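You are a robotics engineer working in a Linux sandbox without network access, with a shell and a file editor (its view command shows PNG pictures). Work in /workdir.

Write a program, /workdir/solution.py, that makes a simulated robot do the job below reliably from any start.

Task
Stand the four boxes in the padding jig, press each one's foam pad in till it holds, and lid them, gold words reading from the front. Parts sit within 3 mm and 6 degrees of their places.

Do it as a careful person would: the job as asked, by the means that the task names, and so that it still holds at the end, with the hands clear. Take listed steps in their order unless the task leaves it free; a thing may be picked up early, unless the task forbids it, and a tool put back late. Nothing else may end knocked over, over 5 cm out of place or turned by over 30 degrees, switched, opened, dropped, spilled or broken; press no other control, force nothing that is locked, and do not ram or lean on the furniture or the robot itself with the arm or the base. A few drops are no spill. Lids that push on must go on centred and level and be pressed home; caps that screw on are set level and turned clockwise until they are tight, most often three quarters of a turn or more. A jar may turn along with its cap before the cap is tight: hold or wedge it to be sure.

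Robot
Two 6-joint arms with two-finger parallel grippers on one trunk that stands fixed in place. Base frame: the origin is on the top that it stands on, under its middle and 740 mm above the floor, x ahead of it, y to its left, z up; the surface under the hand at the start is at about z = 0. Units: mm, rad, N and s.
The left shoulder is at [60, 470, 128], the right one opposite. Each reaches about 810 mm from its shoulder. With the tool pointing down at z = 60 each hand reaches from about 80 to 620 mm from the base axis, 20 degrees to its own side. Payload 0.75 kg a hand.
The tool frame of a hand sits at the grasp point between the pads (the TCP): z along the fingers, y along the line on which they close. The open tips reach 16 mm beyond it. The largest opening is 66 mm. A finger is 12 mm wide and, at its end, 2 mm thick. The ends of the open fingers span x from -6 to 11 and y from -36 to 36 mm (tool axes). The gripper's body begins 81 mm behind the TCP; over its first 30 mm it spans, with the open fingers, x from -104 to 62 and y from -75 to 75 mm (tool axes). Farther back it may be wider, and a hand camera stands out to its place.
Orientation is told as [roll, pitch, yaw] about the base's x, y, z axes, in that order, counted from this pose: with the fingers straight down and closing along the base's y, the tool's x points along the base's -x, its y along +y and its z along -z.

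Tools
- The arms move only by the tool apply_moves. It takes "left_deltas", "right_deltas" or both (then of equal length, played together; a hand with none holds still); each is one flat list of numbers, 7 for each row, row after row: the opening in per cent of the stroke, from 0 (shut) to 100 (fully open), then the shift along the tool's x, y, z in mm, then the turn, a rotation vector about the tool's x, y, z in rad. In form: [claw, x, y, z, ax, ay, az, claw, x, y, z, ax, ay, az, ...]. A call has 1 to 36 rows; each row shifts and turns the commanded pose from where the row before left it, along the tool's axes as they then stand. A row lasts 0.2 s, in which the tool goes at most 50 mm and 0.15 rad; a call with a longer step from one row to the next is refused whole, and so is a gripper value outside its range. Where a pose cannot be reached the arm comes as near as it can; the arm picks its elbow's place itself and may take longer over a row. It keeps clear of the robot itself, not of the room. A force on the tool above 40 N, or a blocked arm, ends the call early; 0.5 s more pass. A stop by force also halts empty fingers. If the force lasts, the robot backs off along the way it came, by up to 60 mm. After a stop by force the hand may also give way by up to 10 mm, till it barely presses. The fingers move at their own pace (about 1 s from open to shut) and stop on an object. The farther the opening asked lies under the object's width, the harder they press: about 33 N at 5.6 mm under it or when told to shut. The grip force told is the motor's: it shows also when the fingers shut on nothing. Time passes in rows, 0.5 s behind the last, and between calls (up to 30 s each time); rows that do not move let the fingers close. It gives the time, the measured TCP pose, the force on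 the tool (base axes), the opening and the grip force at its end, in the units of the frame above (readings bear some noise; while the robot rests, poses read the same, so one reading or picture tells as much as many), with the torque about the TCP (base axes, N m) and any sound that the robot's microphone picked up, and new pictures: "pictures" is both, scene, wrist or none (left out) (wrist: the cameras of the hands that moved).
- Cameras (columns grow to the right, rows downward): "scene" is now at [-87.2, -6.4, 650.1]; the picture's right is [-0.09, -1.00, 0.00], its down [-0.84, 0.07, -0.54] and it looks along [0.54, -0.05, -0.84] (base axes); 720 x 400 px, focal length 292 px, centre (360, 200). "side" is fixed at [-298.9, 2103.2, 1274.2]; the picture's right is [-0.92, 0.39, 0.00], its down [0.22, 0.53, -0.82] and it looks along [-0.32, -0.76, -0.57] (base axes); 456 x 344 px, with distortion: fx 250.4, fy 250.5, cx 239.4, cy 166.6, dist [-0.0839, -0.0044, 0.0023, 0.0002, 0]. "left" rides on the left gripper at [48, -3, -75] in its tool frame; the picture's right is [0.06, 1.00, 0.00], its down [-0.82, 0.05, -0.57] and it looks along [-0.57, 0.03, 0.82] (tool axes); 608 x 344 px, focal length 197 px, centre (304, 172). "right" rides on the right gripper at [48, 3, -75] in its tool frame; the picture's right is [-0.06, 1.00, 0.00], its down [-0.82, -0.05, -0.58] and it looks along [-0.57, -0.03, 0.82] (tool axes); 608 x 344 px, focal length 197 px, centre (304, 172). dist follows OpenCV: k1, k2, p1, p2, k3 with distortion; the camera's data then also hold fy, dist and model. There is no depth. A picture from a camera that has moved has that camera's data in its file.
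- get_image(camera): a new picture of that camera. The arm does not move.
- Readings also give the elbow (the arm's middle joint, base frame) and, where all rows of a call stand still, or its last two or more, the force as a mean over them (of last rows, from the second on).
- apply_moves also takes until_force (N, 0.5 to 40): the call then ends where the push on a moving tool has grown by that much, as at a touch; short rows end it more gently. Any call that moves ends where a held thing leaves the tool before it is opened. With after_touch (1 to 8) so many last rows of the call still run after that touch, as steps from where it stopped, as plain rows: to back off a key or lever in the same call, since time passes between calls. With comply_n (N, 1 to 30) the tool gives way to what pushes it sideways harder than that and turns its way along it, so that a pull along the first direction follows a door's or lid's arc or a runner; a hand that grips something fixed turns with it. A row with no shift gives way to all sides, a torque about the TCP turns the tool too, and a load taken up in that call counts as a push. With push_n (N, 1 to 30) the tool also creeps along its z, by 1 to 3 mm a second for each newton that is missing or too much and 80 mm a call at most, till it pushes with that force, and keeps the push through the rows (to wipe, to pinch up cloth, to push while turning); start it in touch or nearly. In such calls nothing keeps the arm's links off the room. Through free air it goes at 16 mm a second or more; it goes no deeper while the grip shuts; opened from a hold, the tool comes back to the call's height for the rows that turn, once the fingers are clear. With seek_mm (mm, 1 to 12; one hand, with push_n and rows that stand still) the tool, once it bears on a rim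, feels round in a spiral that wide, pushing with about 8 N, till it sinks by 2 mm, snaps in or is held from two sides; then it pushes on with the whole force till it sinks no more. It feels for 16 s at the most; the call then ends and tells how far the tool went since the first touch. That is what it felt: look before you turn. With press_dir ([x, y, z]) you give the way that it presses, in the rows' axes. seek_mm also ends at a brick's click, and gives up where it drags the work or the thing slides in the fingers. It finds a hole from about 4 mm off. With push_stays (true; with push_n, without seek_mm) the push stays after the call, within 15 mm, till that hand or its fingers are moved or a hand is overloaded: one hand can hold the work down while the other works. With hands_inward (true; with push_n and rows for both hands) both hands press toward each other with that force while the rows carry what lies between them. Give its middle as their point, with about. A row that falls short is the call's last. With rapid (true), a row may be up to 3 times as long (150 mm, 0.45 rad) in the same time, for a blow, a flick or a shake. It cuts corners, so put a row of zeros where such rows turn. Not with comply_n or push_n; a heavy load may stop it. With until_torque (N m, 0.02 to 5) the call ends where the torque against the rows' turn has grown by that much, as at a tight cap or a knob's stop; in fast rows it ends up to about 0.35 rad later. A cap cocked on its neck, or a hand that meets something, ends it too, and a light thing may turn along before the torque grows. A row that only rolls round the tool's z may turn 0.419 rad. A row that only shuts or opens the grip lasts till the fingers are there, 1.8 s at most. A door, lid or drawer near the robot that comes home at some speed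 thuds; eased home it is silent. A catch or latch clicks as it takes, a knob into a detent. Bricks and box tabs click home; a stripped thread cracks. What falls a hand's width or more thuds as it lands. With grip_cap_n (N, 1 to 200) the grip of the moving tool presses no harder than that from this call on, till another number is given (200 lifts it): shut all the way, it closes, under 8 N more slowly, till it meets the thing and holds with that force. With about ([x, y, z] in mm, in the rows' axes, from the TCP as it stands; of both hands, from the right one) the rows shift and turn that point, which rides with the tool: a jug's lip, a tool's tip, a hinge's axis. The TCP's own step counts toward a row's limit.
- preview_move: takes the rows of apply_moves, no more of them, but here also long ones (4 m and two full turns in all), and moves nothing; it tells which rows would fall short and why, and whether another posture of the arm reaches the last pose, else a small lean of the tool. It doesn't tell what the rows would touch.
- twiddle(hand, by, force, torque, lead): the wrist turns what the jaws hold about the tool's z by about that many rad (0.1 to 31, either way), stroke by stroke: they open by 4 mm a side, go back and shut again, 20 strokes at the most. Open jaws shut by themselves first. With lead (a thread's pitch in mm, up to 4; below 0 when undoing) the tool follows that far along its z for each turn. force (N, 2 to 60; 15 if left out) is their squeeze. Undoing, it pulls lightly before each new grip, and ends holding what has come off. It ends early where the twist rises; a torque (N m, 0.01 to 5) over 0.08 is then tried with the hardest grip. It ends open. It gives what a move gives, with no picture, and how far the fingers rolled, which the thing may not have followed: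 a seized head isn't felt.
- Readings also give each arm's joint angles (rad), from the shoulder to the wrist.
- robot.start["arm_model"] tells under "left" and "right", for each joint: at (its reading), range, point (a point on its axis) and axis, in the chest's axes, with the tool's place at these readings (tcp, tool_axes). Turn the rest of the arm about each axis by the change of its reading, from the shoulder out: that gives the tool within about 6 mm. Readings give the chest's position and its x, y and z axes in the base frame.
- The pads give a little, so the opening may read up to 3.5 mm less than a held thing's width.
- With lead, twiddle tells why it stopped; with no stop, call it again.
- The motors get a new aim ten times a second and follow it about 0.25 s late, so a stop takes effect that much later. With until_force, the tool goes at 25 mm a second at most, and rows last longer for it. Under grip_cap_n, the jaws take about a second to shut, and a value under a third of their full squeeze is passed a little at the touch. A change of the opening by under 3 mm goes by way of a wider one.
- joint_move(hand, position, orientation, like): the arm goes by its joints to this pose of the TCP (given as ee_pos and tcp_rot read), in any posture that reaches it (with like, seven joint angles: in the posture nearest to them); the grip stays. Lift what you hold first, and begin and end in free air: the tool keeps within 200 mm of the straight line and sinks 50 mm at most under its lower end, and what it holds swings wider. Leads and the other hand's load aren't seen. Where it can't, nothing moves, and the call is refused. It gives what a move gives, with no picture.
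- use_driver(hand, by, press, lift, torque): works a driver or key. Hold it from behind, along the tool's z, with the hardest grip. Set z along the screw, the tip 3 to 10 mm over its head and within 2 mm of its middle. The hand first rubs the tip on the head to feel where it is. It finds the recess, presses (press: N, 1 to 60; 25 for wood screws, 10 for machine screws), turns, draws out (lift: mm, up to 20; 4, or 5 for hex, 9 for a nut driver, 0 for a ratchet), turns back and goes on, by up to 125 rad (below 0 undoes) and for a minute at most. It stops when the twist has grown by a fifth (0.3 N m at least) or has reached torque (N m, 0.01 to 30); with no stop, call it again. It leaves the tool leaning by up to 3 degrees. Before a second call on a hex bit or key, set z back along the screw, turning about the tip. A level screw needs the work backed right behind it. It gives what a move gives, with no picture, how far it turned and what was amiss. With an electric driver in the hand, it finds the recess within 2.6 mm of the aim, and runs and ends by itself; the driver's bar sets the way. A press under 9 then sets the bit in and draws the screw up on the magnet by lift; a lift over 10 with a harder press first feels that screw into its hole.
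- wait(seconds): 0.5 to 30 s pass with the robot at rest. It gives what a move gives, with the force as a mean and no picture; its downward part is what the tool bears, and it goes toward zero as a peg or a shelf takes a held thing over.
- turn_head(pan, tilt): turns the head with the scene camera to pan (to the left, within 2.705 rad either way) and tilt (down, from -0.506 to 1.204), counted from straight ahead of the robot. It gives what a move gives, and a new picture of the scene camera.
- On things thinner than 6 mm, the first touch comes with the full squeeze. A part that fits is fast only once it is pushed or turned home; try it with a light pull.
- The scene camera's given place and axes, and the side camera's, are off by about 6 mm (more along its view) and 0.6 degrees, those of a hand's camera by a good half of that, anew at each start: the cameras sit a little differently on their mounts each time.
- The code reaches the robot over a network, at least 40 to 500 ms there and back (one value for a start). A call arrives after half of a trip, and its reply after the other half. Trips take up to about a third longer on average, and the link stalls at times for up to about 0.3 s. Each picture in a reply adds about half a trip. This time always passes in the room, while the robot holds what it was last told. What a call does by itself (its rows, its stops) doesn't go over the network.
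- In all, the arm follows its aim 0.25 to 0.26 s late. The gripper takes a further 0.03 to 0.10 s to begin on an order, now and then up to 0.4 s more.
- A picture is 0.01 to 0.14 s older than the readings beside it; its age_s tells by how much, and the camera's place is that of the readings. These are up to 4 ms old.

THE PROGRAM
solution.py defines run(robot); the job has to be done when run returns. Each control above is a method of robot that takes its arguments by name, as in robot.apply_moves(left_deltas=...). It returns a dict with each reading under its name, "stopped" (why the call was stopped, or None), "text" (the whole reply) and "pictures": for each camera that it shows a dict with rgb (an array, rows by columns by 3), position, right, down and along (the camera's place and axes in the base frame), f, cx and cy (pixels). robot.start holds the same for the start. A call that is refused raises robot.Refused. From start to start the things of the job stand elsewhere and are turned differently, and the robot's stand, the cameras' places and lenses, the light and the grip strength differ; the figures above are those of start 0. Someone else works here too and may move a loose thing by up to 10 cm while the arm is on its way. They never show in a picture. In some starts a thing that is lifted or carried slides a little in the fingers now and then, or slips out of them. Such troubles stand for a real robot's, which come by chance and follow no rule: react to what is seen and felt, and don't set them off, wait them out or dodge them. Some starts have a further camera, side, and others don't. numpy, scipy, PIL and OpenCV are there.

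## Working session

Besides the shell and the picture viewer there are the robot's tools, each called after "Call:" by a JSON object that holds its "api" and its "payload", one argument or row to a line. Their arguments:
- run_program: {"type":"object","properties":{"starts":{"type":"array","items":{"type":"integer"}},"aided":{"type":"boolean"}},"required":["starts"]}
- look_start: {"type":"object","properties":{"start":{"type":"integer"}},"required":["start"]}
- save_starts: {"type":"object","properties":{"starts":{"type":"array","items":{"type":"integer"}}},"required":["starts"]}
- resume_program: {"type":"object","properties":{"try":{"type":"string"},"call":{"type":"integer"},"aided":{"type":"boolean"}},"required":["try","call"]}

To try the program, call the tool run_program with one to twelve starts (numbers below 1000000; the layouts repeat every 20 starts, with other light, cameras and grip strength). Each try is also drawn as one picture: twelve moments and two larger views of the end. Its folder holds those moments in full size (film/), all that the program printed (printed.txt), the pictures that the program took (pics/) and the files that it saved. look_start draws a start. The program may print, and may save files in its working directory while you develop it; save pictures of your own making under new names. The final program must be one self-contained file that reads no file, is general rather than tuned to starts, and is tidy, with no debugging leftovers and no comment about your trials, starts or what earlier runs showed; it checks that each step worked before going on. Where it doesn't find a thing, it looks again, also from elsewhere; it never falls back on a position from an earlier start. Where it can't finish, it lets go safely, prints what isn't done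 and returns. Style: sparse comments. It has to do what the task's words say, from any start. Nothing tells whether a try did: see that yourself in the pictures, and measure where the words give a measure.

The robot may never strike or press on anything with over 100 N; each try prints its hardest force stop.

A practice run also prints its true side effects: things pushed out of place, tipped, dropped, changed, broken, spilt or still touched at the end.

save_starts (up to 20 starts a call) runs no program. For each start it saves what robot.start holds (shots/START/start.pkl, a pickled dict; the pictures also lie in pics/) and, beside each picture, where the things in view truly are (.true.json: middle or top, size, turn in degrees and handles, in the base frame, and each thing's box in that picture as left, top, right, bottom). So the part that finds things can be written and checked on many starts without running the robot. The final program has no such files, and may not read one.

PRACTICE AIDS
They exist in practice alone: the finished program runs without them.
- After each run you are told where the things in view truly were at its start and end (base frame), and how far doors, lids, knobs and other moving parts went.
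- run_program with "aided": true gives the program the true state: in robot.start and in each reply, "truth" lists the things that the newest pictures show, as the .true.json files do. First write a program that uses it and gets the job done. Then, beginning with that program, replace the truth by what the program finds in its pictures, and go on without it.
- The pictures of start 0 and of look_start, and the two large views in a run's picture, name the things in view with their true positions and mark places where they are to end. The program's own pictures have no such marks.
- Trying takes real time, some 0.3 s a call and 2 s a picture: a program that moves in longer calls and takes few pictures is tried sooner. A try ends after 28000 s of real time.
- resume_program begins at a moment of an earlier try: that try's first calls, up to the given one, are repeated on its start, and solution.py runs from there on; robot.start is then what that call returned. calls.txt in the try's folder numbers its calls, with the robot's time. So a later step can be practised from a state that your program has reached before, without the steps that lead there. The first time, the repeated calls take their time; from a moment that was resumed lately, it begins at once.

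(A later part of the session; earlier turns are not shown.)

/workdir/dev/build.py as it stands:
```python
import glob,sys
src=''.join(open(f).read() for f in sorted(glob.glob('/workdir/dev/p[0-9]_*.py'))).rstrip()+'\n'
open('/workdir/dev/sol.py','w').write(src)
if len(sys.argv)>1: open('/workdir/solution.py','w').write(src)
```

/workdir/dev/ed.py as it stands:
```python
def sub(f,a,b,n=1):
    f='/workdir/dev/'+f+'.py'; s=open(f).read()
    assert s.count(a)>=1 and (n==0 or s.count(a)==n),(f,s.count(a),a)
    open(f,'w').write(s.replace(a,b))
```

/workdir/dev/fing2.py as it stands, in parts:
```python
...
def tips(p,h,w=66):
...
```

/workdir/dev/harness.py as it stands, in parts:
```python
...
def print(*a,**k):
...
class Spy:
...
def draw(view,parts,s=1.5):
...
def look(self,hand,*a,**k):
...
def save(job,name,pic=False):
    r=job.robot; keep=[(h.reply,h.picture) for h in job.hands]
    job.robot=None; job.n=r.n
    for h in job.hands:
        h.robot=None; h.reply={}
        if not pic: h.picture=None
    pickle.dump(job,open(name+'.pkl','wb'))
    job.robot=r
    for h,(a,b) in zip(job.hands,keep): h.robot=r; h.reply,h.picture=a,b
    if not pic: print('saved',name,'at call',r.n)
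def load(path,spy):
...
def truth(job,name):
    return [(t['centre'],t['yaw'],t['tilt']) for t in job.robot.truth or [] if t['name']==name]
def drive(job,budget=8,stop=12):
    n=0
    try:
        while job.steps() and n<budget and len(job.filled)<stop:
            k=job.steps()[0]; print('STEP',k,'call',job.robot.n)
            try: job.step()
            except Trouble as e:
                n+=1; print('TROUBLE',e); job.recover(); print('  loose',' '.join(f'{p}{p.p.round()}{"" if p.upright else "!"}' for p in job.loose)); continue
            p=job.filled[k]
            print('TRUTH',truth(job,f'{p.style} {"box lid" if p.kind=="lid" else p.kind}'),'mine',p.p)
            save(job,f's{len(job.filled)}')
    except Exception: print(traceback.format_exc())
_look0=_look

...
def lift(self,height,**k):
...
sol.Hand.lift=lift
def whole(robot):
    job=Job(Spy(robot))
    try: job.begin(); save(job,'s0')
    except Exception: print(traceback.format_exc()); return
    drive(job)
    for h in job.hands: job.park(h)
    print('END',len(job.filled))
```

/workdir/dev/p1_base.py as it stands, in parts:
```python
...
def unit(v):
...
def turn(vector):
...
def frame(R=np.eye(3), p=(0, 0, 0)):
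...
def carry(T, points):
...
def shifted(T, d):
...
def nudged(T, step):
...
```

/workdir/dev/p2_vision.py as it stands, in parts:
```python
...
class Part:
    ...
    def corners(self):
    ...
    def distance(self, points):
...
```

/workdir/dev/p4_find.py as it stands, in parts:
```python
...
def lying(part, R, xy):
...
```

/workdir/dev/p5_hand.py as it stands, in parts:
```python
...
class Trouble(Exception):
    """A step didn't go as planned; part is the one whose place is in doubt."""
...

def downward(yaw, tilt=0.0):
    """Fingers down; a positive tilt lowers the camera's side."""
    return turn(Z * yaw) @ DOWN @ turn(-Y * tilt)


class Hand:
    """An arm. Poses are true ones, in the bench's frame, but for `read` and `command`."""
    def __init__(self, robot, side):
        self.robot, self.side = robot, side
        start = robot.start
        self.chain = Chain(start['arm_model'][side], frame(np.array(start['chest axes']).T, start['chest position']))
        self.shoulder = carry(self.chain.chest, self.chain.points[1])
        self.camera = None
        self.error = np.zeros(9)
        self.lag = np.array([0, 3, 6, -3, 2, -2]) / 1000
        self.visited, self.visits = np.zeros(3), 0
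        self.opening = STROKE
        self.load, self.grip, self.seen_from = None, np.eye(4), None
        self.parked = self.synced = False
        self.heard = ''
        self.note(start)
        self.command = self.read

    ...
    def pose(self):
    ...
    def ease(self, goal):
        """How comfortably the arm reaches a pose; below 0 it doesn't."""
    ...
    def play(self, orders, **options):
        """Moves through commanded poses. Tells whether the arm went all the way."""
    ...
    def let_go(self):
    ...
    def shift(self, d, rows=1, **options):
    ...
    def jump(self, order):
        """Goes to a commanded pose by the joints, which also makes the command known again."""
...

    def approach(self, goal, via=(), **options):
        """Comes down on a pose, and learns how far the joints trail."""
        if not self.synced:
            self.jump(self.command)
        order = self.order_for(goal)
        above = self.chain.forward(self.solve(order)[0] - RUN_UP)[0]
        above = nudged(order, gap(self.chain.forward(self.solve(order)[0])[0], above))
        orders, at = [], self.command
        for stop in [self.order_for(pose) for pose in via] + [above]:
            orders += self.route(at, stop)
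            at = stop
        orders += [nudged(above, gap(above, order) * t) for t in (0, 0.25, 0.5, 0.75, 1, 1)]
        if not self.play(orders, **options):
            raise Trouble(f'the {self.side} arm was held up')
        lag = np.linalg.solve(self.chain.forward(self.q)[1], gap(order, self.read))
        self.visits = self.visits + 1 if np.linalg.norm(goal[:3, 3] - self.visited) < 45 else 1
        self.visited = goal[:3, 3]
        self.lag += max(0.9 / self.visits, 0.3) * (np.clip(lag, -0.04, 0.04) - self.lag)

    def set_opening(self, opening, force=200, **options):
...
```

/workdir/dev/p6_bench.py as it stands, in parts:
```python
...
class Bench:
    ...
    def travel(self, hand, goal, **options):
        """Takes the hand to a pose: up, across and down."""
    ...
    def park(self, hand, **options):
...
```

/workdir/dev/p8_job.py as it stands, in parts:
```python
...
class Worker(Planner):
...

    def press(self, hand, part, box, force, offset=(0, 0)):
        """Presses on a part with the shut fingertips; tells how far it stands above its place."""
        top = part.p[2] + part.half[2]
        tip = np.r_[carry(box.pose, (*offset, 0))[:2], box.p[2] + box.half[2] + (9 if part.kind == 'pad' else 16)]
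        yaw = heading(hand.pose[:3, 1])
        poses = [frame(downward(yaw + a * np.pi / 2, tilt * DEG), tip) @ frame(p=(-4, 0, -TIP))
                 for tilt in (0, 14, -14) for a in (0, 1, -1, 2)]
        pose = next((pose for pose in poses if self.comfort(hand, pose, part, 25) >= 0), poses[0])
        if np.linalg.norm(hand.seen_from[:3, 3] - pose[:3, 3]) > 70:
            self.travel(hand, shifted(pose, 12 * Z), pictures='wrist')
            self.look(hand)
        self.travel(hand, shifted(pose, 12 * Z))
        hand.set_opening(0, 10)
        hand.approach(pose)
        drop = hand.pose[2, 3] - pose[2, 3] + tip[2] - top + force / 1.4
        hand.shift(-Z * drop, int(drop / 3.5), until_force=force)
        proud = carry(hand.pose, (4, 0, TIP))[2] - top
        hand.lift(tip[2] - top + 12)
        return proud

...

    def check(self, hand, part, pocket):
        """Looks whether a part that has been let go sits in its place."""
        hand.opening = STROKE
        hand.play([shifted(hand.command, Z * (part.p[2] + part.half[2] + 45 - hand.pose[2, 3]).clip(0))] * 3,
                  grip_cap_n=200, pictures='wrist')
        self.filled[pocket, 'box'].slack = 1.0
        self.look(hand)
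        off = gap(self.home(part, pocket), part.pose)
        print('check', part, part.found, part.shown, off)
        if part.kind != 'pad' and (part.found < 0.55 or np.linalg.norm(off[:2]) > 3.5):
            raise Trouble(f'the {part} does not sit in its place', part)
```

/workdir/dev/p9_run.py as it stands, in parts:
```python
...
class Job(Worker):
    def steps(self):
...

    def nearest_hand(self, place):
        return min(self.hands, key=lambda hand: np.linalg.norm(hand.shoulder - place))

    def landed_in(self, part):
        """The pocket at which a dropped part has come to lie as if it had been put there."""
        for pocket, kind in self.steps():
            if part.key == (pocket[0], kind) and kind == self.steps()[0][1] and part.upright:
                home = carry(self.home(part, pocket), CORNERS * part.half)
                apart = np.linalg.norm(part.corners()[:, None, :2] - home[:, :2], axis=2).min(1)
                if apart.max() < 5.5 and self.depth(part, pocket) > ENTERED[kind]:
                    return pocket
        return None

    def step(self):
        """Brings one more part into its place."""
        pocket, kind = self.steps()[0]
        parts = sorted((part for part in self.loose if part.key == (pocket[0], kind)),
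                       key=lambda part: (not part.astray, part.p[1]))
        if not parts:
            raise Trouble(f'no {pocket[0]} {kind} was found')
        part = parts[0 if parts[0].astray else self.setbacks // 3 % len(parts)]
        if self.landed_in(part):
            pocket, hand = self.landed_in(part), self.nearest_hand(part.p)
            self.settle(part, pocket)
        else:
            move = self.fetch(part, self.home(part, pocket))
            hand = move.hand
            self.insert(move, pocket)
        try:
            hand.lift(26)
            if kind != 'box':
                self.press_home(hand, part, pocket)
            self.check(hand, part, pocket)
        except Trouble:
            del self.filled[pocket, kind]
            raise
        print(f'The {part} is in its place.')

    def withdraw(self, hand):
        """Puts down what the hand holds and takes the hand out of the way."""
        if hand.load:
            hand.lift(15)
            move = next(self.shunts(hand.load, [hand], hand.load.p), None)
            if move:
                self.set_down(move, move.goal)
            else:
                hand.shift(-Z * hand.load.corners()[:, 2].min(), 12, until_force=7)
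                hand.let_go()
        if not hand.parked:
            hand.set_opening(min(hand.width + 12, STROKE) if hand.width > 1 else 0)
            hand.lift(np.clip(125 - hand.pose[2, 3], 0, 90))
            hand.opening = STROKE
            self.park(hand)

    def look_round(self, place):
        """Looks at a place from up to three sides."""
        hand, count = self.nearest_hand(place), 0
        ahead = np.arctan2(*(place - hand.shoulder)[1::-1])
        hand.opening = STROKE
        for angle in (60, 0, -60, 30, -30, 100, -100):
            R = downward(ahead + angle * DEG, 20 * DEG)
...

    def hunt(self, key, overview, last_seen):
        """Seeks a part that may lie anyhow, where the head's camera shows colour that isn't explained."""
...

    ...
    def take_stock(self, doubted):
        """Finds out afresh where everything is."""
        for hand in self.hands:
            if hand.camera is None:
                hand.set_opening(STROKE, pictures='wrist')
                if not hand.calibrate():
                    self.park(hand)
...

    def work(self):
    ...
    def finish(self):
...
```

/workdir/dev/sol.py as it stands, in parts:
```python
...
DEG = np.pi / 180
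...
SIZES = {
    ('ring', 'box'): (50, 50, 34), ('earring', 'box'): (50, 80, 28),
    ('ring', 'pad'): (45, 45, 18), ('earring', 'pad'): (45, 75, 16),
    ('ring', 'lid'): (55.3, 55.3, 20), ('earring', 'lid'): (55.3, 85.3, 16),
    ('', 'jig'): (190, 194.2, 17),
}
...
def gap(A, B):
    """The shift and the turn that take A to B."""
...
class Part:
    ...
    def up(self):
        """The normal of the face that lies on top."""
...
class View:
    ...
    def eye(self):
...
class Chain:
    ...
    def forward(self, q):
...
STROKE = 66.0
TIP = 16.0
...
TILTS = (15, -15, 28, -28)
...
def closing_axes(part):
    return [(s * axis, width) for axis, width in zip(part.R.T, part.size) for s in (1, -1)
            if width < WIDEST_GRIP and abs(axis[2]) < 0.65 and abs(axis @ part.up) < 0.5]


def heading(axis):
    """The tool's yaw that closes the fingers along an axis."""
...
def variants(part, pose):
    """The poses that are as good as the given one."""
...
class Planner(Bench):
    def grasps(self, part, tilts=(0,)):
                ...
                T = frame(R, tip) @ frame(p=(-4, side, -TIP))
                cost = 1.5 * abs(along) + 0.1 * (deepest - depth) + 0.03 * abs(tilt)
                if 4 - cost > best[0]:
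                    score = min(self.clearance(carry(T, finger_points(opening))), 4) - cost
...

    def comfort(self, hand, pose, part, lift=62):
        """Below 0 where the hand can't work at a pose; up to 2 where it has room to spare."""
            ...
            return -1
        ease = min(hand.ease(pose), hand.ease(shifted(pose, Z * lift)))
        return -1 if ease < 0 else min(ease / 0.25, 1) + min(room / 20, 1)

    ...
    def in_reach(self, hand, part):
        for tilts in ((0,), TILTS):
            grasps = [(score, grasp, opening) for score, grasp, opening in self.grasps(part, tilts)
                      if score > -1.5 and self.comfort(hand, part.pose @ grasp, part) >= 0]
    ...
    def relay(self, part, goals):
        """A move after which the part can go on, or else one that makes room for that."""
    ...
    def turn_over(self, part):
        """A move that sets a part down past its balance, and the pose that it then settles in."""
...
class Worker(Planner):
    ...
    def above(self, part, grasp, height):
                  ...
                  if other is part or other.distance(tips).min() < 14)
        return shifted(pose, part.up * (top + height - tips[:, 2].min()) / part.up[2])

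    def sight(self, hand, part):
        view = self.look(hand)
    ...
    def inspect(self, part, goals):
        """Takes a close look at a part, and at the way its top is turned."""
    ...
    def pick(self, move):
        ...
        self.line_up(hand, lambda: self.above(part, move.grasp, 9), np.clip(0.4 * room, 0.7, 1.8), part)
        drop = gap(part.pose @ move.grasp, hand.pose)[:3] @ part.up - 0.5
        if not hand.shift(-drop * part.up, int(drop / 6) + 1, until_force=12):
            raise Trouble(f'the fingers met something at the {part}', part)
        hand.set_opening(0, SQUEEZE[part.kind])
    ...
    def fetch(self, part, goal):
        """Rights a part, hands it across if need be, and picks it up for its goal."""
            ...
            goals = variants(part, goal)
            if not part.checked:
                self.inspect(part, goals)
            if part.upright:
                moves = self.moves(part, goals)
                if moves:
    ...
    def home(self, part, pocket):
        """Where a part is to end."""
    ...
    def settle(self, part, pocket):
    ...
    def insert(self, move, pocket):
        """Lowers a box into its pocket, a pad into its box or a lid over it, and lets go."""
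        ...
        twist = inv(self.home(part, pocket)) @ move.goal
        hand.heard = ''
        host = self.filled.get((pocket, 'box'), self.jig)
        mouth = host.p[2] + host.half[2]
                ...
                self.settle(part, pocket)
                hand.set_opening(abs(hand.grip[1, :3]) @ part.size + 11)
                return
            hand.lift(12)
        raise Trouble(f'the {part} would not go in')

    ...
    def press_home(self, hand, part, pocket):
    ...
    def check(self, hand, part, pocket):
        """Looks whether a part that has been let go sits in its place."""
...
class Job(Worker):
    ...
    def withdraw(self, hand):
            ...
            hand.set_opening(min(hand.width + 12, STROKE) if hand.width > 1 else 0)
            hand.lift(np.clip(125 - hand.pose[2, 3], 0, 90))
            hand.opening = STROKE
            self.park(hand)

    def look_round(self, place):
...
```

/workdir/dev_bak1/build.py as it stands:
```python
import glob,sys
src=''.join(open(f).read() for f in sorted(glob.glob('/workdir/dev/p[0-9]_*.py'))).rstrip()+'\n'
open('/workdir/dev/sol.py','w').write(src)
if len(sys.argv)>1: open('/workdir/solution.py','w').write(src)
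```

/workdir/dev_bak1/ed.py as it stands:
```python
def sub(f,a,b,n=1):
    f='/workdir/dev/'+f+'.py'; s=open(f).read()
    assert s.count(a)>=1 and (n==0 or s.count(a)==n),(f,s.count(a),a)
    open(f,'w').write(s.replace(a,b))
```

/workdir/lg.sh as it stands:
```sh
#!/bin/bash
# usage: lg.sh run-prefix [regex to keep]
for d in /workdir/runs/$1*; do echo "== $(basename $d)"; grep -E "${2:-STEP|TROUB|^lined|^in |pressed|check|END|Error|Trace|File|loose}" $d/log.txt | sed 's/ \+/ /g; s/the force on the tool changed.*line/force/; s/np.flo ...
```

```bash
cd /workdir/dev && python3 - <<'E'
from ed import sub
sub('p9_run','''        if self.landed_in(part):
            pocket, hand = self.landed_in(part), self.nearest_hand(part.p)
            self.settle(part, pocket)
        else:
            move = self.fetch(part, self.home(part, pocket))
            hand = move.hand
            self.insert(move, pocket)
        try:
            hand.lift(26)
            if kind != 'box':
                self.press_home(hand, part, pocket)
            self.check(hand, part, pocket)
''','''        landed = self.landed_in(part)
        if landed:
            pocket, hand = landed, self.nearest_hand(part.p)
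            self.settle(part, pocket)
        else:
            move = self.fetch(part, self.home(part, pocket))
            hand = move.hand
            self.insert(move, pocket)
        try:
            if kind != 'box':
                self.press_home(hand, part, pocket)
            self.check(hand, part, pocket)
''')
sub('p8_job','''                hand.set_opening(abs(hand.grip[1, :3]) @ part.size + 11)
                return
''','''                hand.set_opening(abs(hand.grip[1, :3]) @ part.size + 11)
                hand.lift(26)
                return
''')
sub('p8_job','''        hand.heard = ''
''','')
sub('p8_job','''                hand.let_go()
                self.settle(part, pocket)
''','''                self.settle(hand.let_go(), pocket)
''')
sub('p9_run','''        landed = self.landed_in(part)
''','''        for hand in self.hands:
            hand.heard = ''
        landed = self.landed_in(part)
''')
sub('p8_job','''        hand.opening = STROKE
        hand.play([shifted(hand.command, Z * (part.p[2] + part.half[2] + 45 - hand.pose[2, 3]).clip(0))] * 3,
                  grip_cap_n=200, pictures='wrist')
        self.filled[pocket, 'box'].slack = 1.0
        self.look(hand)
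''','''        hand.opening = STROKE
        self.filled[pocket, 'box'].slack = 1.0
        if np.linalg.norm(hand.pose[:3, 3] - part.p) > 120:
            next(self.look_round(part.p), None)
        else:
            rise = max(0, part.p[2] + part.half[2] + 45 - hand.pose[2, 3])
            hand.play([shifted(hand.command, Z * rise)] * 3, grip_cap_n=200, pictures='wrist')
            self.look(hand)
''')
s=open('p9_run.py').read()
a=s.index('    def nearest_hand'); b=s.index('    def landed_in'); nh=s[a:b]; s=s[:a]+s[b:]
a=s.index('    def look_round'); b=s.index('    def hunt'); lr=s[a:b]; s=s[:a]+s[b:]
open('p9_run.py','w').write(s)
sub('p8_job','    def sight(self',nh+lr+'    def sight(self')
s=open('harness.py').read()
a=s.index('def drive('); b=s.index('_look0=_look')
s=s[:a]+'''_step=sol.Job.step
STOP=[12]
class Done(BaseException): pass
def step(self):
    if len(self.filled)>=STOP[0]: raise Done
    before=set(self.filled); print('STEP',self.steps()[0],'call',self.robot.n)
    try: _step(self)
    except Trouble: raise
    except Exception: print(traceback.format_exc()); raise
    for k in set(self.filled)-before:
        p=self.filled[k]; print('TRUTH',truth(self,f'{p.style} {"box lid" if p.kind=="lid" else p.kind}'),'mine',p.p)
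    save(self,f's{len(self.filled)}')
sol.Job.step=step
_stock=sol.Job.take_stock
def stock(self,doubted):
    if RESUMED[0]: RESUMED[0]=False; return
    try: _stock(self,doubted)
    except Trouble: raise
    except Exception: print(traceback.format_exc()); raise
    print('  loose',' '.join(f'{p}{p.p.round()}{"" if p.upright else "!"}{"~" if p.astray else ""}' for p in self.loose))
    save(self,f'k{self.robot.n}')
sol.Job.take_stock=stock
RESUMED=[False]
_stray=sol.find_stray
SPY=[None]
def stray(key,surpluses,known,place):
    t=time.time(); p=_stray(key,surpluses,known,place)
    if SPY[0]:
        n=SPY[0].n; views=[s.view for s in surpluses]
        pickle.dump((key,views,known,place,SPY[0].job.leaflet,SPY[0].truth),open(f'stray{n:03d}.pkl','wb'))
        p.held=True; cv2.imwrite(f'stray{n:03d}.jpg',np.hstack([draw(v,known+[p],1) for v in views])); p.held=False
        print(f'  stray#{n} took {time.time()-t:.1f}','TRUTH',[(t['centre'],t['yaw'],t['tilt']) for t in SPY[0].truth or [] if np.linalg.norm(np.subtract(t['centre'],p.p))<30 and t['name'].split()[-1]==p.kind])
    return p
sol.find_stray=stray
DROPS={}
RNG=np.random.default_rng(1)
_approach=sol.Hand.approach
def approach(self,goal,via=(),**k):
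    job=SPY[0].job if SPY[0] else None
    todo=DROPS.get(len(job.filled)) if job else None
    if todo and self.load and job.jig.distance(goal[None,:3,3]*(1,1,0))[0]<30:
        d=todo[0]
        if d[0]>0: d[0]-=1
        else:
            todo.pop(0); _approach(self,nudged(goal,np.r_[d[1:4],0,0,d[4]*DEG]),via); print('DROP',d,self.load.p)
            part=self.let_go(); self.set_opening(STROKE); raise Trouble('test drop',part)
    return _approach(self,goal,via,**k)
sol.Hand.approach=approach
def drive(job):
    SPY[0]=job.robot; job.robot.job=job
    try: job.work(); job.finish()
    except Done: pass
    except Exception: print(traceback.format_exc())
    print('END',len(job.filled),'call',job.robot.n)
def resume(robot,path):
    job=load(path,Spy(robot)); RESUMED[0]=True
    job.setbacks=0
    for p in job.things:
        q=Part(p.style,p.kind,p.pose)
        for a,b in q.__dict__.items(): p.__dict__.setdefault(a,b)
    drive(job)
'''+s[b:]
a=s.index('def whole(robot)')
s=s[:a]+'''def whole(robot):
    drive(Job(Spy(robot)))
'''
s=s.replace("job.robot=None; job.n=r.n","job.robot=None; job.n=r.n")
open('harness.py','w').write(s)
E
python3 build.py && timeout 500 python3 t12.py 0 3 7 12 && grep saved ../runs/021_start24/log.txt | tr '\n' ';'; cat full.py
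```

```text
0 rb:L | rb:tl tl L | eb:L | eb:tl L | rp:L | rp:L | ep:R | ep:L | rl:R | rl:L | el:R | el:R<28 7.4
3 rb:R | rb:tl tl L | eb:rl R | eb:tl L | rp:R | rp:L | ep:R | ep:L | rl:R | rl:R | el:R | el:R 4.0
7 rb:R<15 | rb:tl tl L | eb:R<28(0.4) | eb:tl L | rp:R | rp:L | ep:R | ep:L | rl:R | rl:R | el:R | el:R 3.3
12 rb:R | rb:tl tl L | eb:L<28 | eb:tl L | rp:R | rp:L | ep:R | ep:L | rl:R | rl:R | el:R | el:R<15 2.6
saved s0 at call 10;saved s1 at call 24;saved s2 at call 62;saved s3 at call 88;saved s4 at call 116;saved s5 at call 138;saved s6 at call 161;saved s7 at call 188;saved s8 at call 211;saved s9 at call 235;saved s10 at call 257;saved s11 at call 276;saved s12 at call 298;import sys; sys.path.insert(0,'/workdir/dev')
from harness import whole as run
```

```bash
cd /workdir && cat > solution.py <<'E'
import sys; sys.path.insert(0,'/workdir/dev')
import harness
def run(robot):
    harness.DROPS.update({4:[[1,4,2,8,5]],5:[[0,0,0,0,0]],6:[[1,0,5,10,2]],7:[[0,0,0,0,0]],8:[[1,5,3,8,4]],9:[[0,0,0,0,0]],10:[[1,0,4,5,3]],11:[[0,10,30,20,20]]})
    harness.sol.PATIENCE=4
    harness.resume(robot,'/workdir/runs/021_start24/s4.pkl')
E
```

```text
(no output)
```

Call:
{"api": "resume_program", "payload": {
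  "try": "021_start24",
  "call": 116,
  "aided": true
}}

```text
start 24: the program ran to its end; ended at 647 s after 93 calls; force stops 0; side effects: none; picture: runs/022_start24/film.png
truly, at the start (base frame, mm): 
truly, at the end (base frame, mm): ring box middle [268.0, -105.0, 26.0], turned 0.0 degrees; ring box lid middle [172.0, -187.0, 10.0], turned -75.0 degrees; ring box middle [268.0, -15.0, 26.0], turned 0.0 degrees; ring box lid middle [203.0, -333.0, 10.0], turned -3.0 degrees; earring box middle [361.0, -106.0, 23.0], turned -90.0 degrees; earring box lid middle [419.0, -302.0, 8.0], turned -91.0 degrees; earring box middle [362.0, -15.0, 23.0], turned 89.0 degrees; earring box lid middle [431.0, -400.0, 8.0], turned 114.0 degrees; ring pad middle [304.0, -16.0, 40.0], turned -90.0 degrees; ring pad middle [268.0, -105.0, 20.0], turned 90.0 degrees; earring pad middle [324.0, 223.0, 8.0], turned -12.0 degrees; earring pad middle [338.0, -217.0, 8.0], turned -96.0 degrees; spacer middle [249.0, 530.0, 11.0], turned -86.0 degrees; leaflet middle [585.0, 13.0, 133.0], turned -77.0 degrees; clamp frame middle [334.0, 438.0, 16.0], turned 0.0 degrees; frame rest middle [334.0, 438.0, 6.0], turned -90.0 degrees
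```

```bash
cd /workdir; ./lg.sh 022 'STEP|TROUB|Troub|DROP|stray|loose|pressed|check|END|Error|File|place' 260; ls runs/022_start24/stray*
```

```text
== 022_start24
STEP (('ring', 45, -52.3), 'pad') call 116
DROP [0, 4, 2, 8, 5] [ 277.63 -102.51 64.55]
Trouble: test drop.
 stray#139 took 1.4 TRUTH [([268.0, -105.0, 44.0], 90.0, 16)]
stray ring pad [ 273.65 -102.8 46.1 ] [-0.26 0.01 0.97] 2025.84 0.96
 loose earring pad[ 345. -217. 8.] earring lid[ 425. -302. 8.] earring pad[331. 229. 8.] ring lid[ 209. -336. 10.] ring lid[ 177. -186. 10.] earring lid[ 436. -401. 8.] ring pad[132. 98. 9.] ring pad[ 274. -103. 46.]~
STEP (('ring', 45, -52.3), 'pad') call 139
pressed ring pad 1.53 snap
check ring pad 1.0 41.84 [ 0.12 0.29 0. 0. 0. -0. ]
The ring pad is in its place.
STEP (('ring', -45, -52.3), 'pad') call 158
DROP [0, 0, 0, 0, 0] [303.31 -12.36 69.61]
Trouble: test drop.
 stray#179 took 1.4 TRUTH [([301.0, -15.0, 48.0], -90.0, 42)]
stray ring pad [307.35 -13.84 47.74] [0. 0.67 0.74] 1861.24 0.83
 loose earring pad[ 344. -216. 8.] earring pad[331. 228. 8.] earring lid[ 426. -302. 8.] ring lid[ 206. -332. 10.] earring lid[ 437. -401. 8.] ring lid[ 176. -186. 10.] ring pad[307. -14. 48.]!~
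STEP (('ring', -45, -52.3), 'pad') call 179
Trouble: the right arm was held up.
Trouble: the right arm was held up.
Trouble: the right arm was held up.
Trouble: the right arm was held up.
Not in place: earring pad, earring pad, ring pad, earring lid, earring lid, ring lid, ring lid.
END 5 call 209
runs/022_start24/stray139.jpg
runs/022_start24/stray139.pkl
runs/022_start24/stray179.jpg
runs/022_start24/stray179.pkl
```

```bash
cd /workdir && sed -n '/call 179/,$p' runs/022_start24/log.txt | cut -c1-420 | head -40; python3 - <<'E'
import cv2,numpy as np
cv2.imwrite('view/a.png',np.vstack([cv2.imread(f'runs/022_start24/stray{n}.jpg') for n in (139,179)]))
E
```

```text
saved k179 at call 179
STEP (('ring', -45, -52.3), 'pad') call 179
  look#180 r  at [374.12 -15.79 124.03] d [ 0.88 -0.55  1.24] [ 0.29 -0.4   0.02] | jig:1.00/115 epad:1.00/105 epad:0.95/78 rpad:0.99/67 rbox:0.68/11 rbox:0.76/21 ebox:0.73/89 ebox:0.81/99
  look#186 r  at [341.71 -15.4   82.78] d [ 0.42 -0.1   0.25] [ 0.04  0.03 -0.06] | jig:1.00/70 epad:0.64/39 epad:1.00/29 rpad:1.00/67 rbox:0.56/22 ebox:0.53/58 ebox:1.00/49
  #189 right {} pos [334.7, -14.2, 84.4] F [-1.0, -0.8, 0.1] w 59.0 0.1  {'right hand out of reach, approached as far as the arm can': 'row 2 (row 2: the arm is stretched; short by 20.0 mm and 0.017 rad)'}
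Trouble: the right arm was held up.
  #190 right {'grip_cap_n': 200} pos [335.0, -14.4, 85.0] F [-0.9, -0.4, -0.3] w 65.9 0.0  
  #191 right {} pos [334.3, -16.3, 87.4] F [-0.5, 0.9, -0.7] w 65.9 0.0  {'right hand out of reach, approached as far as the arm can': 'row 3 (row 3: the arm is stretched; short by 13.0 mm and 0.0 rad)'}
  lift r 38 moved [-0.68 -1.93  2.4 ] dq [  0.   5. -15.   0.  17.   3.] lag [-0. -0. -0.  0.  0. -0.] [  0. -40.  40. -28. -40. -22.]
  #193 right {} pos [332.1, -19.9, 84.6] F [-0.8, -0.5, 0.6] w 65.9 0.0  {'right hand out of reach, approached as far as the arm can': 'row 2 (row 2: the arm is stretched; short by 9.0 mm and 0.017 rad)'}
Trouble: the right arm was held up.
  #194 right {'grip_cap_n': 200} pos [332.1, -20.0, 84.5] F [0.3, -0.2, 0.4] w 65.9 0.1  
  #195 right {} pos [330.8, -22.0, 86.0] F [0.0, -0.2, -1.2] w 65.9 0.0  {'right hand out of reach, approached as far as the arm can': 'row 3 (row 3: the arm is stretched; short by 14.0 mm and 0.0 rad)'}
  lift r 39 moved [-1.25 -2.05  1.52] dq [  0.  12. -28.   9.  28.  14.] lag [-0. -0. -0.  0.  0. -0.] [  0. -40.  40. -28. -40. -22.]
  #197 right {} pos [327.6, -25.8, 73.5] F [0.1, -0.7, -1.7] w 65.9 0.1  {'right hand out of reach, approached as far as the arm can': 'row 2 (row 2: the arm is stretched; short by 12.0 mm and 0.017 rad)'}
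Trouble: the right arm was held up.
  #198 right {'grip_cap_n': 200} pos [327.6, -25.7, 73.8] F [-0.7, -0.1, -0.3] w 65.9 0.0  
  #199 right {} pos [327.6, -27.9, 83.7] F [0.5, 0.8, -1.2] w 65.9 0.2  {'right hand out of reach, approached as far as the arm can': 'row 3 (row 3: joint 5 at its end (1 is at the shoulder); short by 18.0 mm and 0.0 rad)'}
  lift r 49 moved [ 0.07 -2.33  9.85] dq [  0.  21. -73.   5.  51.  16.] lag [-0. -0. -0.  0.  0. -0.] [  0. -40.  40. -28. -40. -22.]
  #201 right {} pos [324.3, -32.0, 81.4] F [-1.4, -0.8, -0.3] w 65.9 0.1  {'right hand out of reach, approached as far as the arm can': 'row 2 (row 2: joint 5 at its end (1 is at the shoulder); short by 11.0 mm and 0.017 rad)'}
Trouble: the right arm was held up.
  #202 right {'grip_cap_n': 200} pos [324.3, -32.0, 81.5] F [-0.5, -0.8, 1.0] w 65.9 0.1  
  #203 right {} pos [324.2, -33.2, 82.5] F [1.4, 1.1, -1.2] w 65.9 0.1  {'right hand out of reach, approached as far as the arm can': 'row 3 (row 3: joint 5 at its end (1 is at the shoulder); short by 14.0 mm and 0.0 rad)'}
  lift r 41 moved [-0.09 -1.19  1.02] dq [ 0. -2.  5.  0.  7. -3.] lag [-0. -0. -0.  0.  0. -0.] [  0. -40.  40. -28. -40. -22.]
  #205 right {} pos [322.0, -34.6, 76.6] F [0.6, -0.2, -1.0] w 65.9 0.0  {'right hand out of reach, approached as far as the arm can': 'row 2 (row 2: joint 5 at its end (1 is at the shoulder); short by 14.0 mm and 0.035 rad)'}
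  #206 right {'grip_cap_n': 200} pos [322.0, -34.6, 76.6] F [-1.7, 0.8, -0.8] w 65.9 0.0  
  #207 right {} pos [319.9, -38.4, 80.8] F [2.8, 2.4, 0.0] w 65.9 0.2  {'right hand out of reach, approached as far as the arm can': 'row 3 (row 3: joint 5 at its end (1 is at the shoulder); short by 17.0 mm and 0.0 rad)'}
  lift r 46 moved [-2.1  -3.72  4.25] dq [  0. -30.  54.  -5.  -5.  -2.] lag [-0. -0. -0.  0.  0. -0.] [  0. -40.  40. -28. -40. -22.]
  #209 right {} pos [315.6, -41.7, 81.6] F [0.7, 2.7, -1.5] w 65.9 0.0  {'right hand out of reach, approached as far as the arm can': 'row 3 (row 3: joint 5 at its end (1 is at the shoulder); short by 8.0 mm and 0.035 rad)'}
Not in place: earring pad, earring pad, ring pad, earring lid, earring lid, ring lid, ring lid.
END 5 call 209
```

View /workdir/view/a.png

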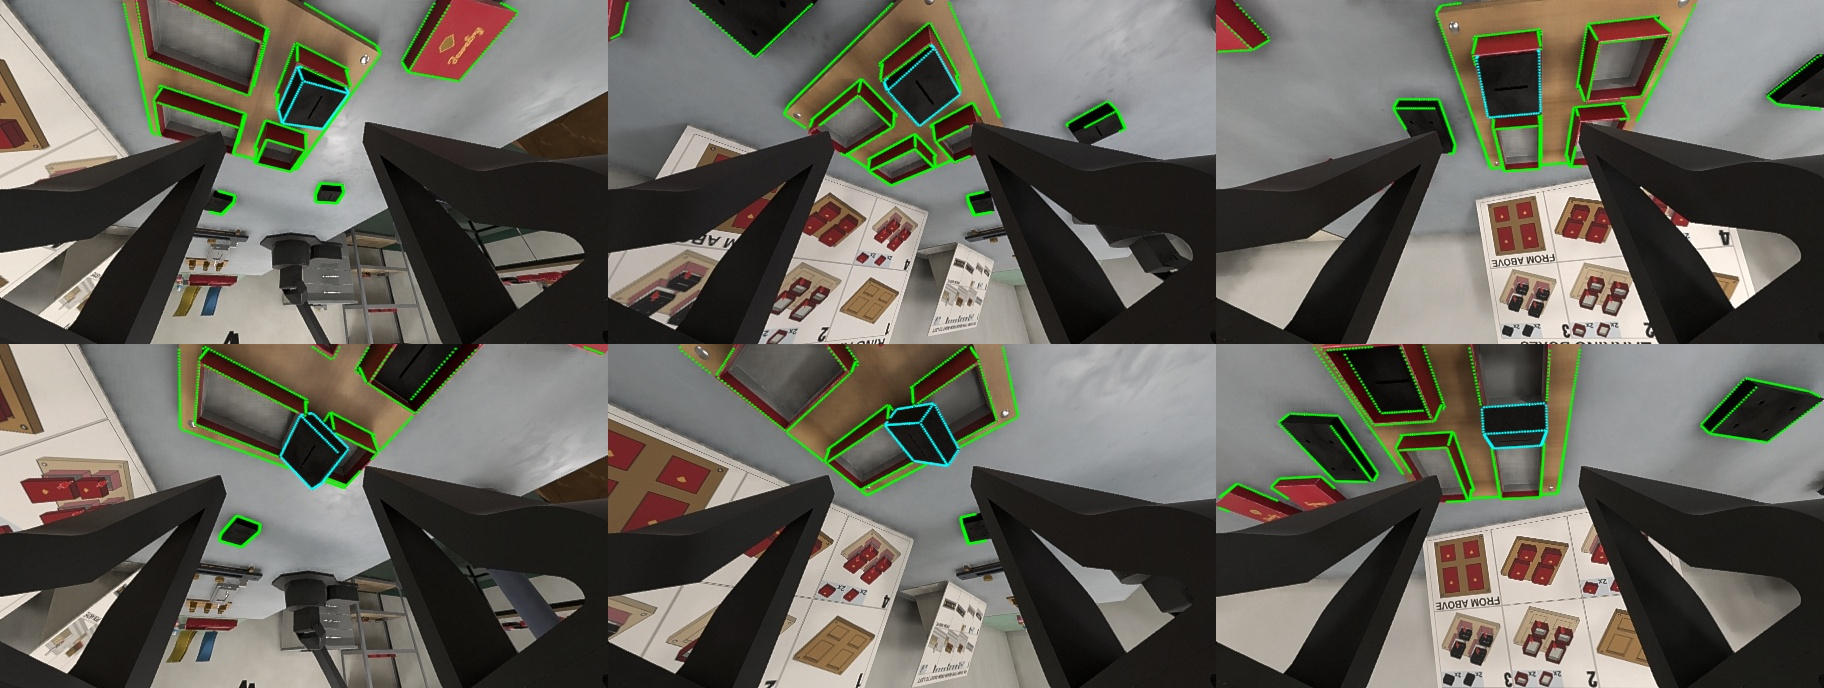

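```bash
cd /workdir/dev && python3 - <<'E'
from ed import sub
sub('p5_hand','''def downward(yaw, tilt=0.0):''','''def rising(tool):
    """The steepest way up along which the fingers clear what lies between them."""
    return unit(Z - tool[:3, 1] * tool[2, 1])


def downward(yaw, tilt=0.0):''')
sub('p5_hand','''        self.lag = np.array([0, 3, 6, -3, 2, -2]) / 1000
''','''        self.lag = np.zeros(6)
''')
sub('p5_hand','''    def approach(self, goal''','''    def draw_in(self):
        """Raises the arm from the shoulder and folds it, which it can do from any posture."""
        folded = np.array([self.q[0], 0.1, 1.3, 0, 1.74, self.q[5]])
        for q in (0.8 * self.q + 0.2 * folded - np.array([0, 0.15, 0, 0, 0, 0]), folded):
            self.jump(self.chain.forward(q)[0])
        self.lag = np.zeros(6)

    def approach(self, goal''')
sub('p5_hand','''        self.lag += max(0.9 / self.visits, 0.3) * (np.clip(lag, -0.04, 0.04) - self.lag)
''','''        if abs(lag).max() < 0.06:
            self.lag += max(0.9 / self.visits, 0.3) * (lag - self.lag)
        else:
            self.synced = False
''')
sub('p7_plan','''                cost = 1.5 * abs(along) + 0.1 * (deepest - depth) + 0.03 * abs(tilt)
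''','''                cost = 1.5 * abs(along) + 0.1 * (deepest - depth) + 1.7 * np.arccos(min(1, -R[2, 2]))
''')
sub('p7_plan','hand.ease(shifted(pose, Z * lift)))','hand.ease(shifted(pose, rising(pose) * lift)))')
sub('p7_plan','''        for tilts in ((0,), TILTS):
''','''        for tilts in [(0, *TILTS)] if part.astray else [(0,), TILTS]:
''')
sub('p8_job','''        return shifted(pose, part.up * (top + height - tips[:, 2].min()) / part.up[2])
''','''        return shifted(pose, rising(pose) * (top + height - tips[:, 2].min()) / rising(pose)[2])
''')
sub('p8_job','''        drop = gap(part.pose @ move.grasp, hand.pose)[:3] @ part.up - 0.5
        if not hand.shift(-drop * part.up, int(drop / 6) + 1, until_force=12):
''','''        up = rising(part.pose @ move.grasp)
        drop = gap(part.pose @ move.grasp, hand.pose)[:3] @ up - 0.5
        if not hand.shift(-drop * up, int(drop / 6) + 1, until_force=12):
''')
sub('p8_job','''            if not part.checked:
                self.inspect(part, goals)
            if part.upright:
''','''            if not part.checked and not part.astray:
                self.inspect(part, goals)
            if part.upright and not part.astray:
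''')
sub('p9_run','''            hand.lift(np.clip(125 - hand.pose[2, 3], 0, 90))
            hand.opening = STROKE
            self.park(hand)
''','''            if not hand.lift(np.clip(125 - hand.pose[2, 3], 0, 90)) or hand.ease(hand.pose) < 0:
                hand.draw_in()
            hand.opening = STROKE
            self.park(hand)
''')
E
python3 build.py; cat > t17.py <<'E'
from harness import *
job=load('/workdir/runs/022_start24/k179.pkl',None); job.setbacks=0
h=job.hands[1]
for q in ([0.98,0.9,0.2,0,2.04,0.9],[0.98,1.0,0.15,0.5,2.4,0.9],[0.5,0.3,1.6,0,1.24,0],[0.5,-0.1,2.2,0,1.04,0],[1.2,0.6,1.0,0,1.0,0]):
    q=np.array(q); f=np.array([q[0],0.1,1.3,0,1.74,q[5]]); m=0.8*q+0.2*f-np.array([0,.15,0,0,0,0])
    print([tuple(h.chain.forward(x)[0][:3,3].round().astype(int).tolist()) for x in [*np.linspace(q,m,3),*np.linspace(m,f,4)[1:]]])
p=[p for p in job.loose if p.astray][0]
for hand in job.hands: print(hand.side,[(round(s,1),round(o),np.degrees(np.arccos(-(p.pose@g)[2,2])).round(),round(job.comfort(hand,p.pose@g,p),2)) for s,g,o in job.in_reach(hand,p)])
m=job.relay(p,variants(p,job.home(p,job.steps()[0][0]))); print(m.hand.side,m.goal.round(2),m.score)
# flips of pads and lids
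for key in [k for k in SIZES if k[1] in('pad','lid')]:
  for name,R in (('down',turn(Y*np.pi)),('sideY',turn(Y*np.pi/2)),('sideX',turn(X*np.pi/2))):
    q=Part(*key,np.eye(4)); q.pose=lying(q,turn(Z*0.4)@R,(200,230)); job.loose=[q]; txt=''
    for i in range(4):
        if q.upright: break
        r=job.turn_over(q)
        if not r: txt+=' FAIL'; break
        txt+=' t'+r[0].hand.side[0]; q.pose=r[1]
    print(key,name,txt)
E
python3 t17.py
```

```text
[(361, -22, 204), (352, -35, 257), (339, -54, 306), (323, -79, 303), (301, -111, 292), (275, -150, 272)]
[(269, -42, 194), (267, -48, 243), (262, -61, 289), (268, -78, 292), (272, -108, 286), (275, -150, 272)]
[(437, -264, 100), (436, -265, 150), (430, -268, 198), (421, -273, 222), (411, -278, 247), (398, -285, 272)]
[(313, -332, 81), (329, -323, 122), (339, -318, 165), (364, -304, 203), (384, -293, 239), (398, -285, 272)]
[(285, 109, 162), (276, 86, 218), (265, 57, 271), (244, 4, 266), (222, -52, 266), (200, -111, 272)]
left [(np.float64(3.6), 59, np.float64(14.0), np.float64(1.55)), (np.float64(3.6), 59, np.float64(14.0), np.float64(1.68))]
right [(np.float64(3.2), 59, np.float64(27.0), np.float64(1.56)), (np.float64(3.6), 59, np.float64(14.0), 2), (np.float64(3.2), 59, np.float64(27.0), np.float64(1.62)), (np.float64(3.6), 59, np.float64(14.0), 2)]
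right [[  0.   1.   0. 140.]
 [ -1.   0.   0. -10.]
 [  0.   0.   1.   9.]
 [  0.   0.   0.   1.]] 7.410722369216102
('ring', 'pad') down  tl tl
('ring', 'pad') sideY  tl
('ring', 'pad') sideX  tl
('earring', 'pad') down  tl tl
('earring', 'pad') sideY  FAIL
('earring', 'pad') sideX  tl
('ring', 'lid') down  tl tl
('ring', 'lid') sideY  tl
('ring', 'lid') sideX  tl
('earring', 'lid') down  tl tl
('earring', 'lid') sideY  tl
('earring', 'lid') sideX  tl
```

```bash
cd /workdir/dev && python3 - <<'E'
from ed import sub
sub('p7_plan','''                    yield grasp, opening, unit(np.cross(up, Z)), 50 * DEG
''','''                    balance = np.arctan2(part.size[2], abs(part.R[2]) @ part.size)
                    yield grasp, opening, unit(np.cross(up, Z)), balance + 20 * DEG
''')
E
python3 build.py; python3 t17.py | tail -12 | grep -c FAIL; cd ..; cat > solution.py <<'E'
import sys; sys.path.insert(0,'/workdir/dev')
import harness
def run(robot):
    harness.DROPS.update({6:[[1,0,5,10,2]],7:[[0,0,0,0,0]],8:[[1,5,3,8,4]],9:[[0,0,0,0,0]],10:[[1,0,4,5,3]],11:[[0,10,30,20,20]]})
    harness.sol.PATIENCE=4
    harness.resume(robot,'/workdir/runs/022_start24/k179.pkl')
E
```

```text
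0
```

Call:
{"api": "resume_program", "payload": {
  "try": "022_start24",
  "call": 179,
  "aided": true
}}

```text
start 24: the program ran to its end; ended at 944 s after 93 calls; force stops 0; side effects: none; picture: runs/023_start24/film.png
truly, at the start (base frame, mm): 
truly, at the end (base frame, mm): ring box middle [268.0, -105.0, 26.0], turned 0.0 degrees; ring box lid middle [172.0, -187.0, 10.0], turned -75.0 degrees; ring box middle [269.0, -15.0, 26.0], turned 0.0 degrees; ring box lid middle [203.0, -333.0, 10.0], turned -3.0 degrees; earring box middle [361.0, -106.0, 23.0], turned -90.0 degrees; earring box lid middle [419.0, -302.0, 8.0], turned -91.0 degrees; earring box middle [361.0, -15.0, 23.0], turned 89.0 degrees; earring box lid middle [431.0, -400.0, 8.0], turned 114.0 degrees; ring pad middle [269.0, -15.0, 20.0], turned 89.0 degrees; ring pad middle [268.0, -105.0, 20.0], turned 90.0 degrees; earring pad middle [324.0, 223.0, 8.0], turned -12.0 degrees; earring pad middle [361.0, -105.0, 30.0], turned -90.0 degrees; spacer middle [249.0, 530.0, 11.0], turned -86.0 degrees; clamp frame middle [334.0, 438.0, 16.0], turned 0.0 degrees; frame rest middle [334.0, 438.0, 6.0], turned -90.0 degrees; thumb nut middle [319.0, 525.0, 7.0], turned 90.0 degrees
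```

```bash
cd /workdir; ./lg.sh 023 'STEP|Troub|DROP|stray|pressed|check|END|Error|File|place|marks' 200; ls runs/023_start24/stray*jpg
```

```text
== 023_start24
STEP (('ring', -45, -52.3), 'pad') call 179
marks ring pad 0.77
pressed ring pad 1.66 snap
check ring pad 1.0 40.69 [ 0.12 0.21 0. 0. 0. -0. ]
The ring pad is in its place.
STEP (('earring', 45, 39.5), 'pad') call 210
marks earring pad 0.85
DROP [0, 0, 5, 10, 2] [365.56 -98.55 58.87]
Trouble: test drop.
 stray#233 took 1.7 TRUTH [([361.0, -105.0, 30.0], -90.0, 36)]
stray earring pad [ 366.39 -103.36 31.12] [-0.58 -0.02 0.82] 2763.68 0.92
STEP (('earring', 45, 39.5), 'pad') call 233
Trouble: found no way to move the earring pad.
 stray#249 took 2.2 TRUTH [([361.0, -105.0, 30.0], -90.0, 36)]
stray earring pad [ 365.74 -103.88 31.41] [-0.57 -0.02 0.82] 2732.52 0.92
STEP (('earring', 45, 39.5), 'pad') call 249
Trouble: found no way to move the earring pad.
 stray#259 took 3.1 TRUTH [([361.0, -105.0, 30.0], -90.0, 36)]
stray earring pad [ 365.77 -103.32 31.52] [-0.57 -0.02 0.82] 2717.79 0.93
STEP (('earring', 45, 39.5), 'pad') call 259
Trouble: found no way to move the earring pad.
 stray#269 took 2.2 TRUTH [([361.0, -105.0, 30.0], -90.0, 36)]
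stray earring pad [ 365.77 -103.36 31.45] [-0.57 -0.02 0.82] 2732.76 0.90
STEP (('earring', 45, 39.5), 'pad') call 269
Trouble: found no way to move the earring pad.
Not in place: earring pad, earring pad, earring lid, earring lid, ring lid, ring lid.
END 6 call 272
runs/023_start24/stray233.jpg
runs/023_start24/stray249.jpg
runs/023_start24/stray259.jpg
runs/023_start24/stray269.jpg
```

```bash
cd /workdir/dev && python3 - <<'E'
from ed import sub
s=open('p8_job.py').read()
a=s.index('    def press(self'); b=s.index('    def check')
s=s[:a]+'''    def press(self, hand, point, height, force, yaw):
        """Presses the shut fingertips from a height toward a point; tells how far above it they stop."""
        poses = [frame(downward(yaw + a * np.pi / 2, tilt * DEG), (*point[:2], height)) @ frame(p=(-4, 0, -TIP))
                 for tilt in (0, 14, -14) for a in (0, 2, 1, -1)]
        pose = next((pose for pose in poses if self.comfort(hand, pose, None, 25) >= 0), poses[0])
        if np.linalg.norm(hand.seen_from[:3, 3] - pose[:3, 3]) > 70:
            self.travel(hand, shifted(pose, 14 * Z), pictures='wrist')
            self.look(hand)
        self.travel(hand, shifted(pose, 12 * Z))
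        hand.set_opening(0, 10)
        hand.approach(pose)
        drop = hand.pose[2, 3] - pose[2, 3] + height - point[2] + force / 1.4
        hand.shift(-Z * drop, int(drop / 3.5), until_force=force)
        proud = carry(hand.pose, (4, 0, TIP))[2] - point[2]
        hand.lift(height - point[2] + 12)
        return proud

    def press_home(self, hand, part, pocket):
        box = self.filled[pocket, 'box']
        height = box.p[2] + box.half[2] + (9 if part.kind == 'pad' else 16)
        for force, along in ((11, 0), (16, 1), (16, -1), (22, 0)):
            point = carry(part.pose, (0, along * (part.half[1] - 14), part.half[2]))
            proud = self.press(hand, point, height, force, heading(hand.pose[:3, 1]))
            print('pressed', part, proud, hand.heard)
            if proud < 3.5 and (part.kind == 'lid' or 'snap' in hand.heard):
                return
        if proud > 3.5:
            raise Trouble(f'the {part} does not go home', part)

    def tuck(self, part):
        """Presses on the high edge of a part that is wedged where the fingers can't get round it."""
        a, b = sorted(part.corners(), key=lambda corner: -corner[2])[:2]
        point = 0.42 * (a + b) + 0.16 * part.p
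        hand = self.nearest_hand(point)
        print('tucked', self.press(hand, point - 16 * Z, a[2] + 8, 14 + 3 * min(self.setbacks, 4), heading(b - a)))

'''+s[b:]
open('p8_job.py','w').write(s)
sub('p9_run','''            self.settle(part, pocket)
        else:
''','''            self.settle(part, pocket)
        elif part.astray and not any(self.in_reach(hand, part) for hand in self.hands):
            self.tuck(part)
            raise Trouble(f'the {part} was wedged', part)
        else:
''')
sub('p7_plan','abs(axis[2]) < 0.65','abs(axis[2]) < 0.72')
E
python3 build.py; cd ..; cat > solution.py <<'E'
import sys; sys.path.insert(0,'/workdir/dev')
import harness
def run(robot):
    harness.DROPS.update({7:[[0,0,0,0,0]],8:[[1,5,3,8,4]],9:[[0,0,0,0,0]],10:[[1,0,4,5,3]],11:[[0,10,30,20,20]]})
    harness.sol.PATIENCE=3
    harness.resume(robot,'/workdir/runs/023_start24/k233.pkl')
E
```

```text
(no output)
```

Call:
{"api": "resume_program", "payload": {
  "try": "023_start24",
  "call": 233,
  "aided": true
}}

```text
start 24: the program ran to its end; ended at 1149 s after 103 calls; force stops 0; side effects: none; picture: runs/024_start24/film.png
truly, at the start (base frame, mm): 
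truly, at the end (base frame, mm): ring box middle [268.0, -105.0, 26.0], turned 0.0 degrees; ring box lid middle [172.0, -187.0, 10.0], turned -75.0 degrees; ring box middle [269.0, -15.0, 26.0], turned 0.0 degrees; ring box lid middle [203.0, -333.0, 10.0], turned -3.0 degrees; earring box middle [362.0, -104.0, 23.0], turned -90.0 degrees; earring box lid middle [419.0, -302.0, 8.0], turned -91.0 degrees; earring box middle [361.0, -16.0, 23.0], turned 90.0 degrees; earring box lid middle [431.0, -400.0, 8.0], turned 114.0 degrees; ring pad middle [269.0, -15.0, 20.0], turned 89.0 degrees; ring pad middle [268.0, -105.0, 20.0], turned 90.0 degrees; earring pad middle [346.0, -16.0, 34.0], turned 90.0 degrees; earring pad middle [362.0, -104.0, 19.0], turned -90.0 degrees; spacer middle [249.0, 530.0, 11.0], turned -86.0 degrees; clamp frame middle [334.0, 438.0, 16.0], turned 0.0 degrees; frame rest middle [334.0, 438.0, 6.0], turned -90.0 degrees; thumb nut middle [319.0, 525.0, 7.0], turned 90.0 degrees
```

```bash
cd /workdir; ./lg.sh 024 'STEP|Troub|DROP|stray|pressed|tucked|check|END|Error|File|place|marks' 200; ls runs/024_start24/stray*jpg
```

```text
== 024_start24
STEP (('earring', 45, 39.5), 'pad') call 233
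tucked -3.18
Trouble: the earring pad was wedged.
 stray#249 took 2.1 TRUTH [([361.0, -106.0, 19.0], -90.0, 0)]
stray earring pad [ 366.16 -104.15 20.47] [ 0.02 -0.01 1. ] 2531.77 1.00
STEP (('earring', 45, 39.5), 'pad') call 249
pressed earring pad 1.91 
pressed earring pad 1.47 
pressed earring pad 1.86 
pressed earring pad 1.54 
check earring pad 0.46 18.65 [-0.02 -1.93 0. 0. 0. 0. ]
The earring pad is in its place.
STEP (('earring', -45, 39.5), 'pad') call 274
marks earring pad 0.86
DROP [0, 0, 0, 0, 0] [336.21 -12.1 59.97]
Trouble: test drop.
 stray#296 took 2.1 TRUTH [([345.0, -15.0, 35.0], 89.0, 27)]
stray earring pad [351.67 -12.9 34. ] [ 0.01 -0.46 0.89] 2575.87 0.83
STEP (('earring', -45, 39.5), 'pad') call 296
Trouble: the fingers did not close on the earring pad.
 stray#317 took 1.9 TRUTH [([346.0, -16.0, 34.0], 90.0, 26)]
stray earring pad [352.09 -13.9 33.98] [-0. 0.44 0.9 ] 2571.94 0.88
STEP (('earring', -45, 39.5), 'pad') call 317
Trouble: the earring pad is not where it was.
 stray#331 took 2.0 TRUTH [([346.0, -16.0, 34.0], 90.0, 26)]
stray earring pad [352.56 -14.07 33.86] [-0. 0.44 0.9 ] 2571.47 0.87
STEP (('earring', -45, 39.5), 'pad') call 331
Trouble: the earring pad is not where it was.
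Not in place: earring pad, earring lid, earring lid, ring lid, ring lid.
END 7 call 336
runs/024_start24/stray249.jpg
runs/024_start24/stray296.jpg
runs/024_start24/stray317.jpg
runs/024_start24/stray331.jpg
```

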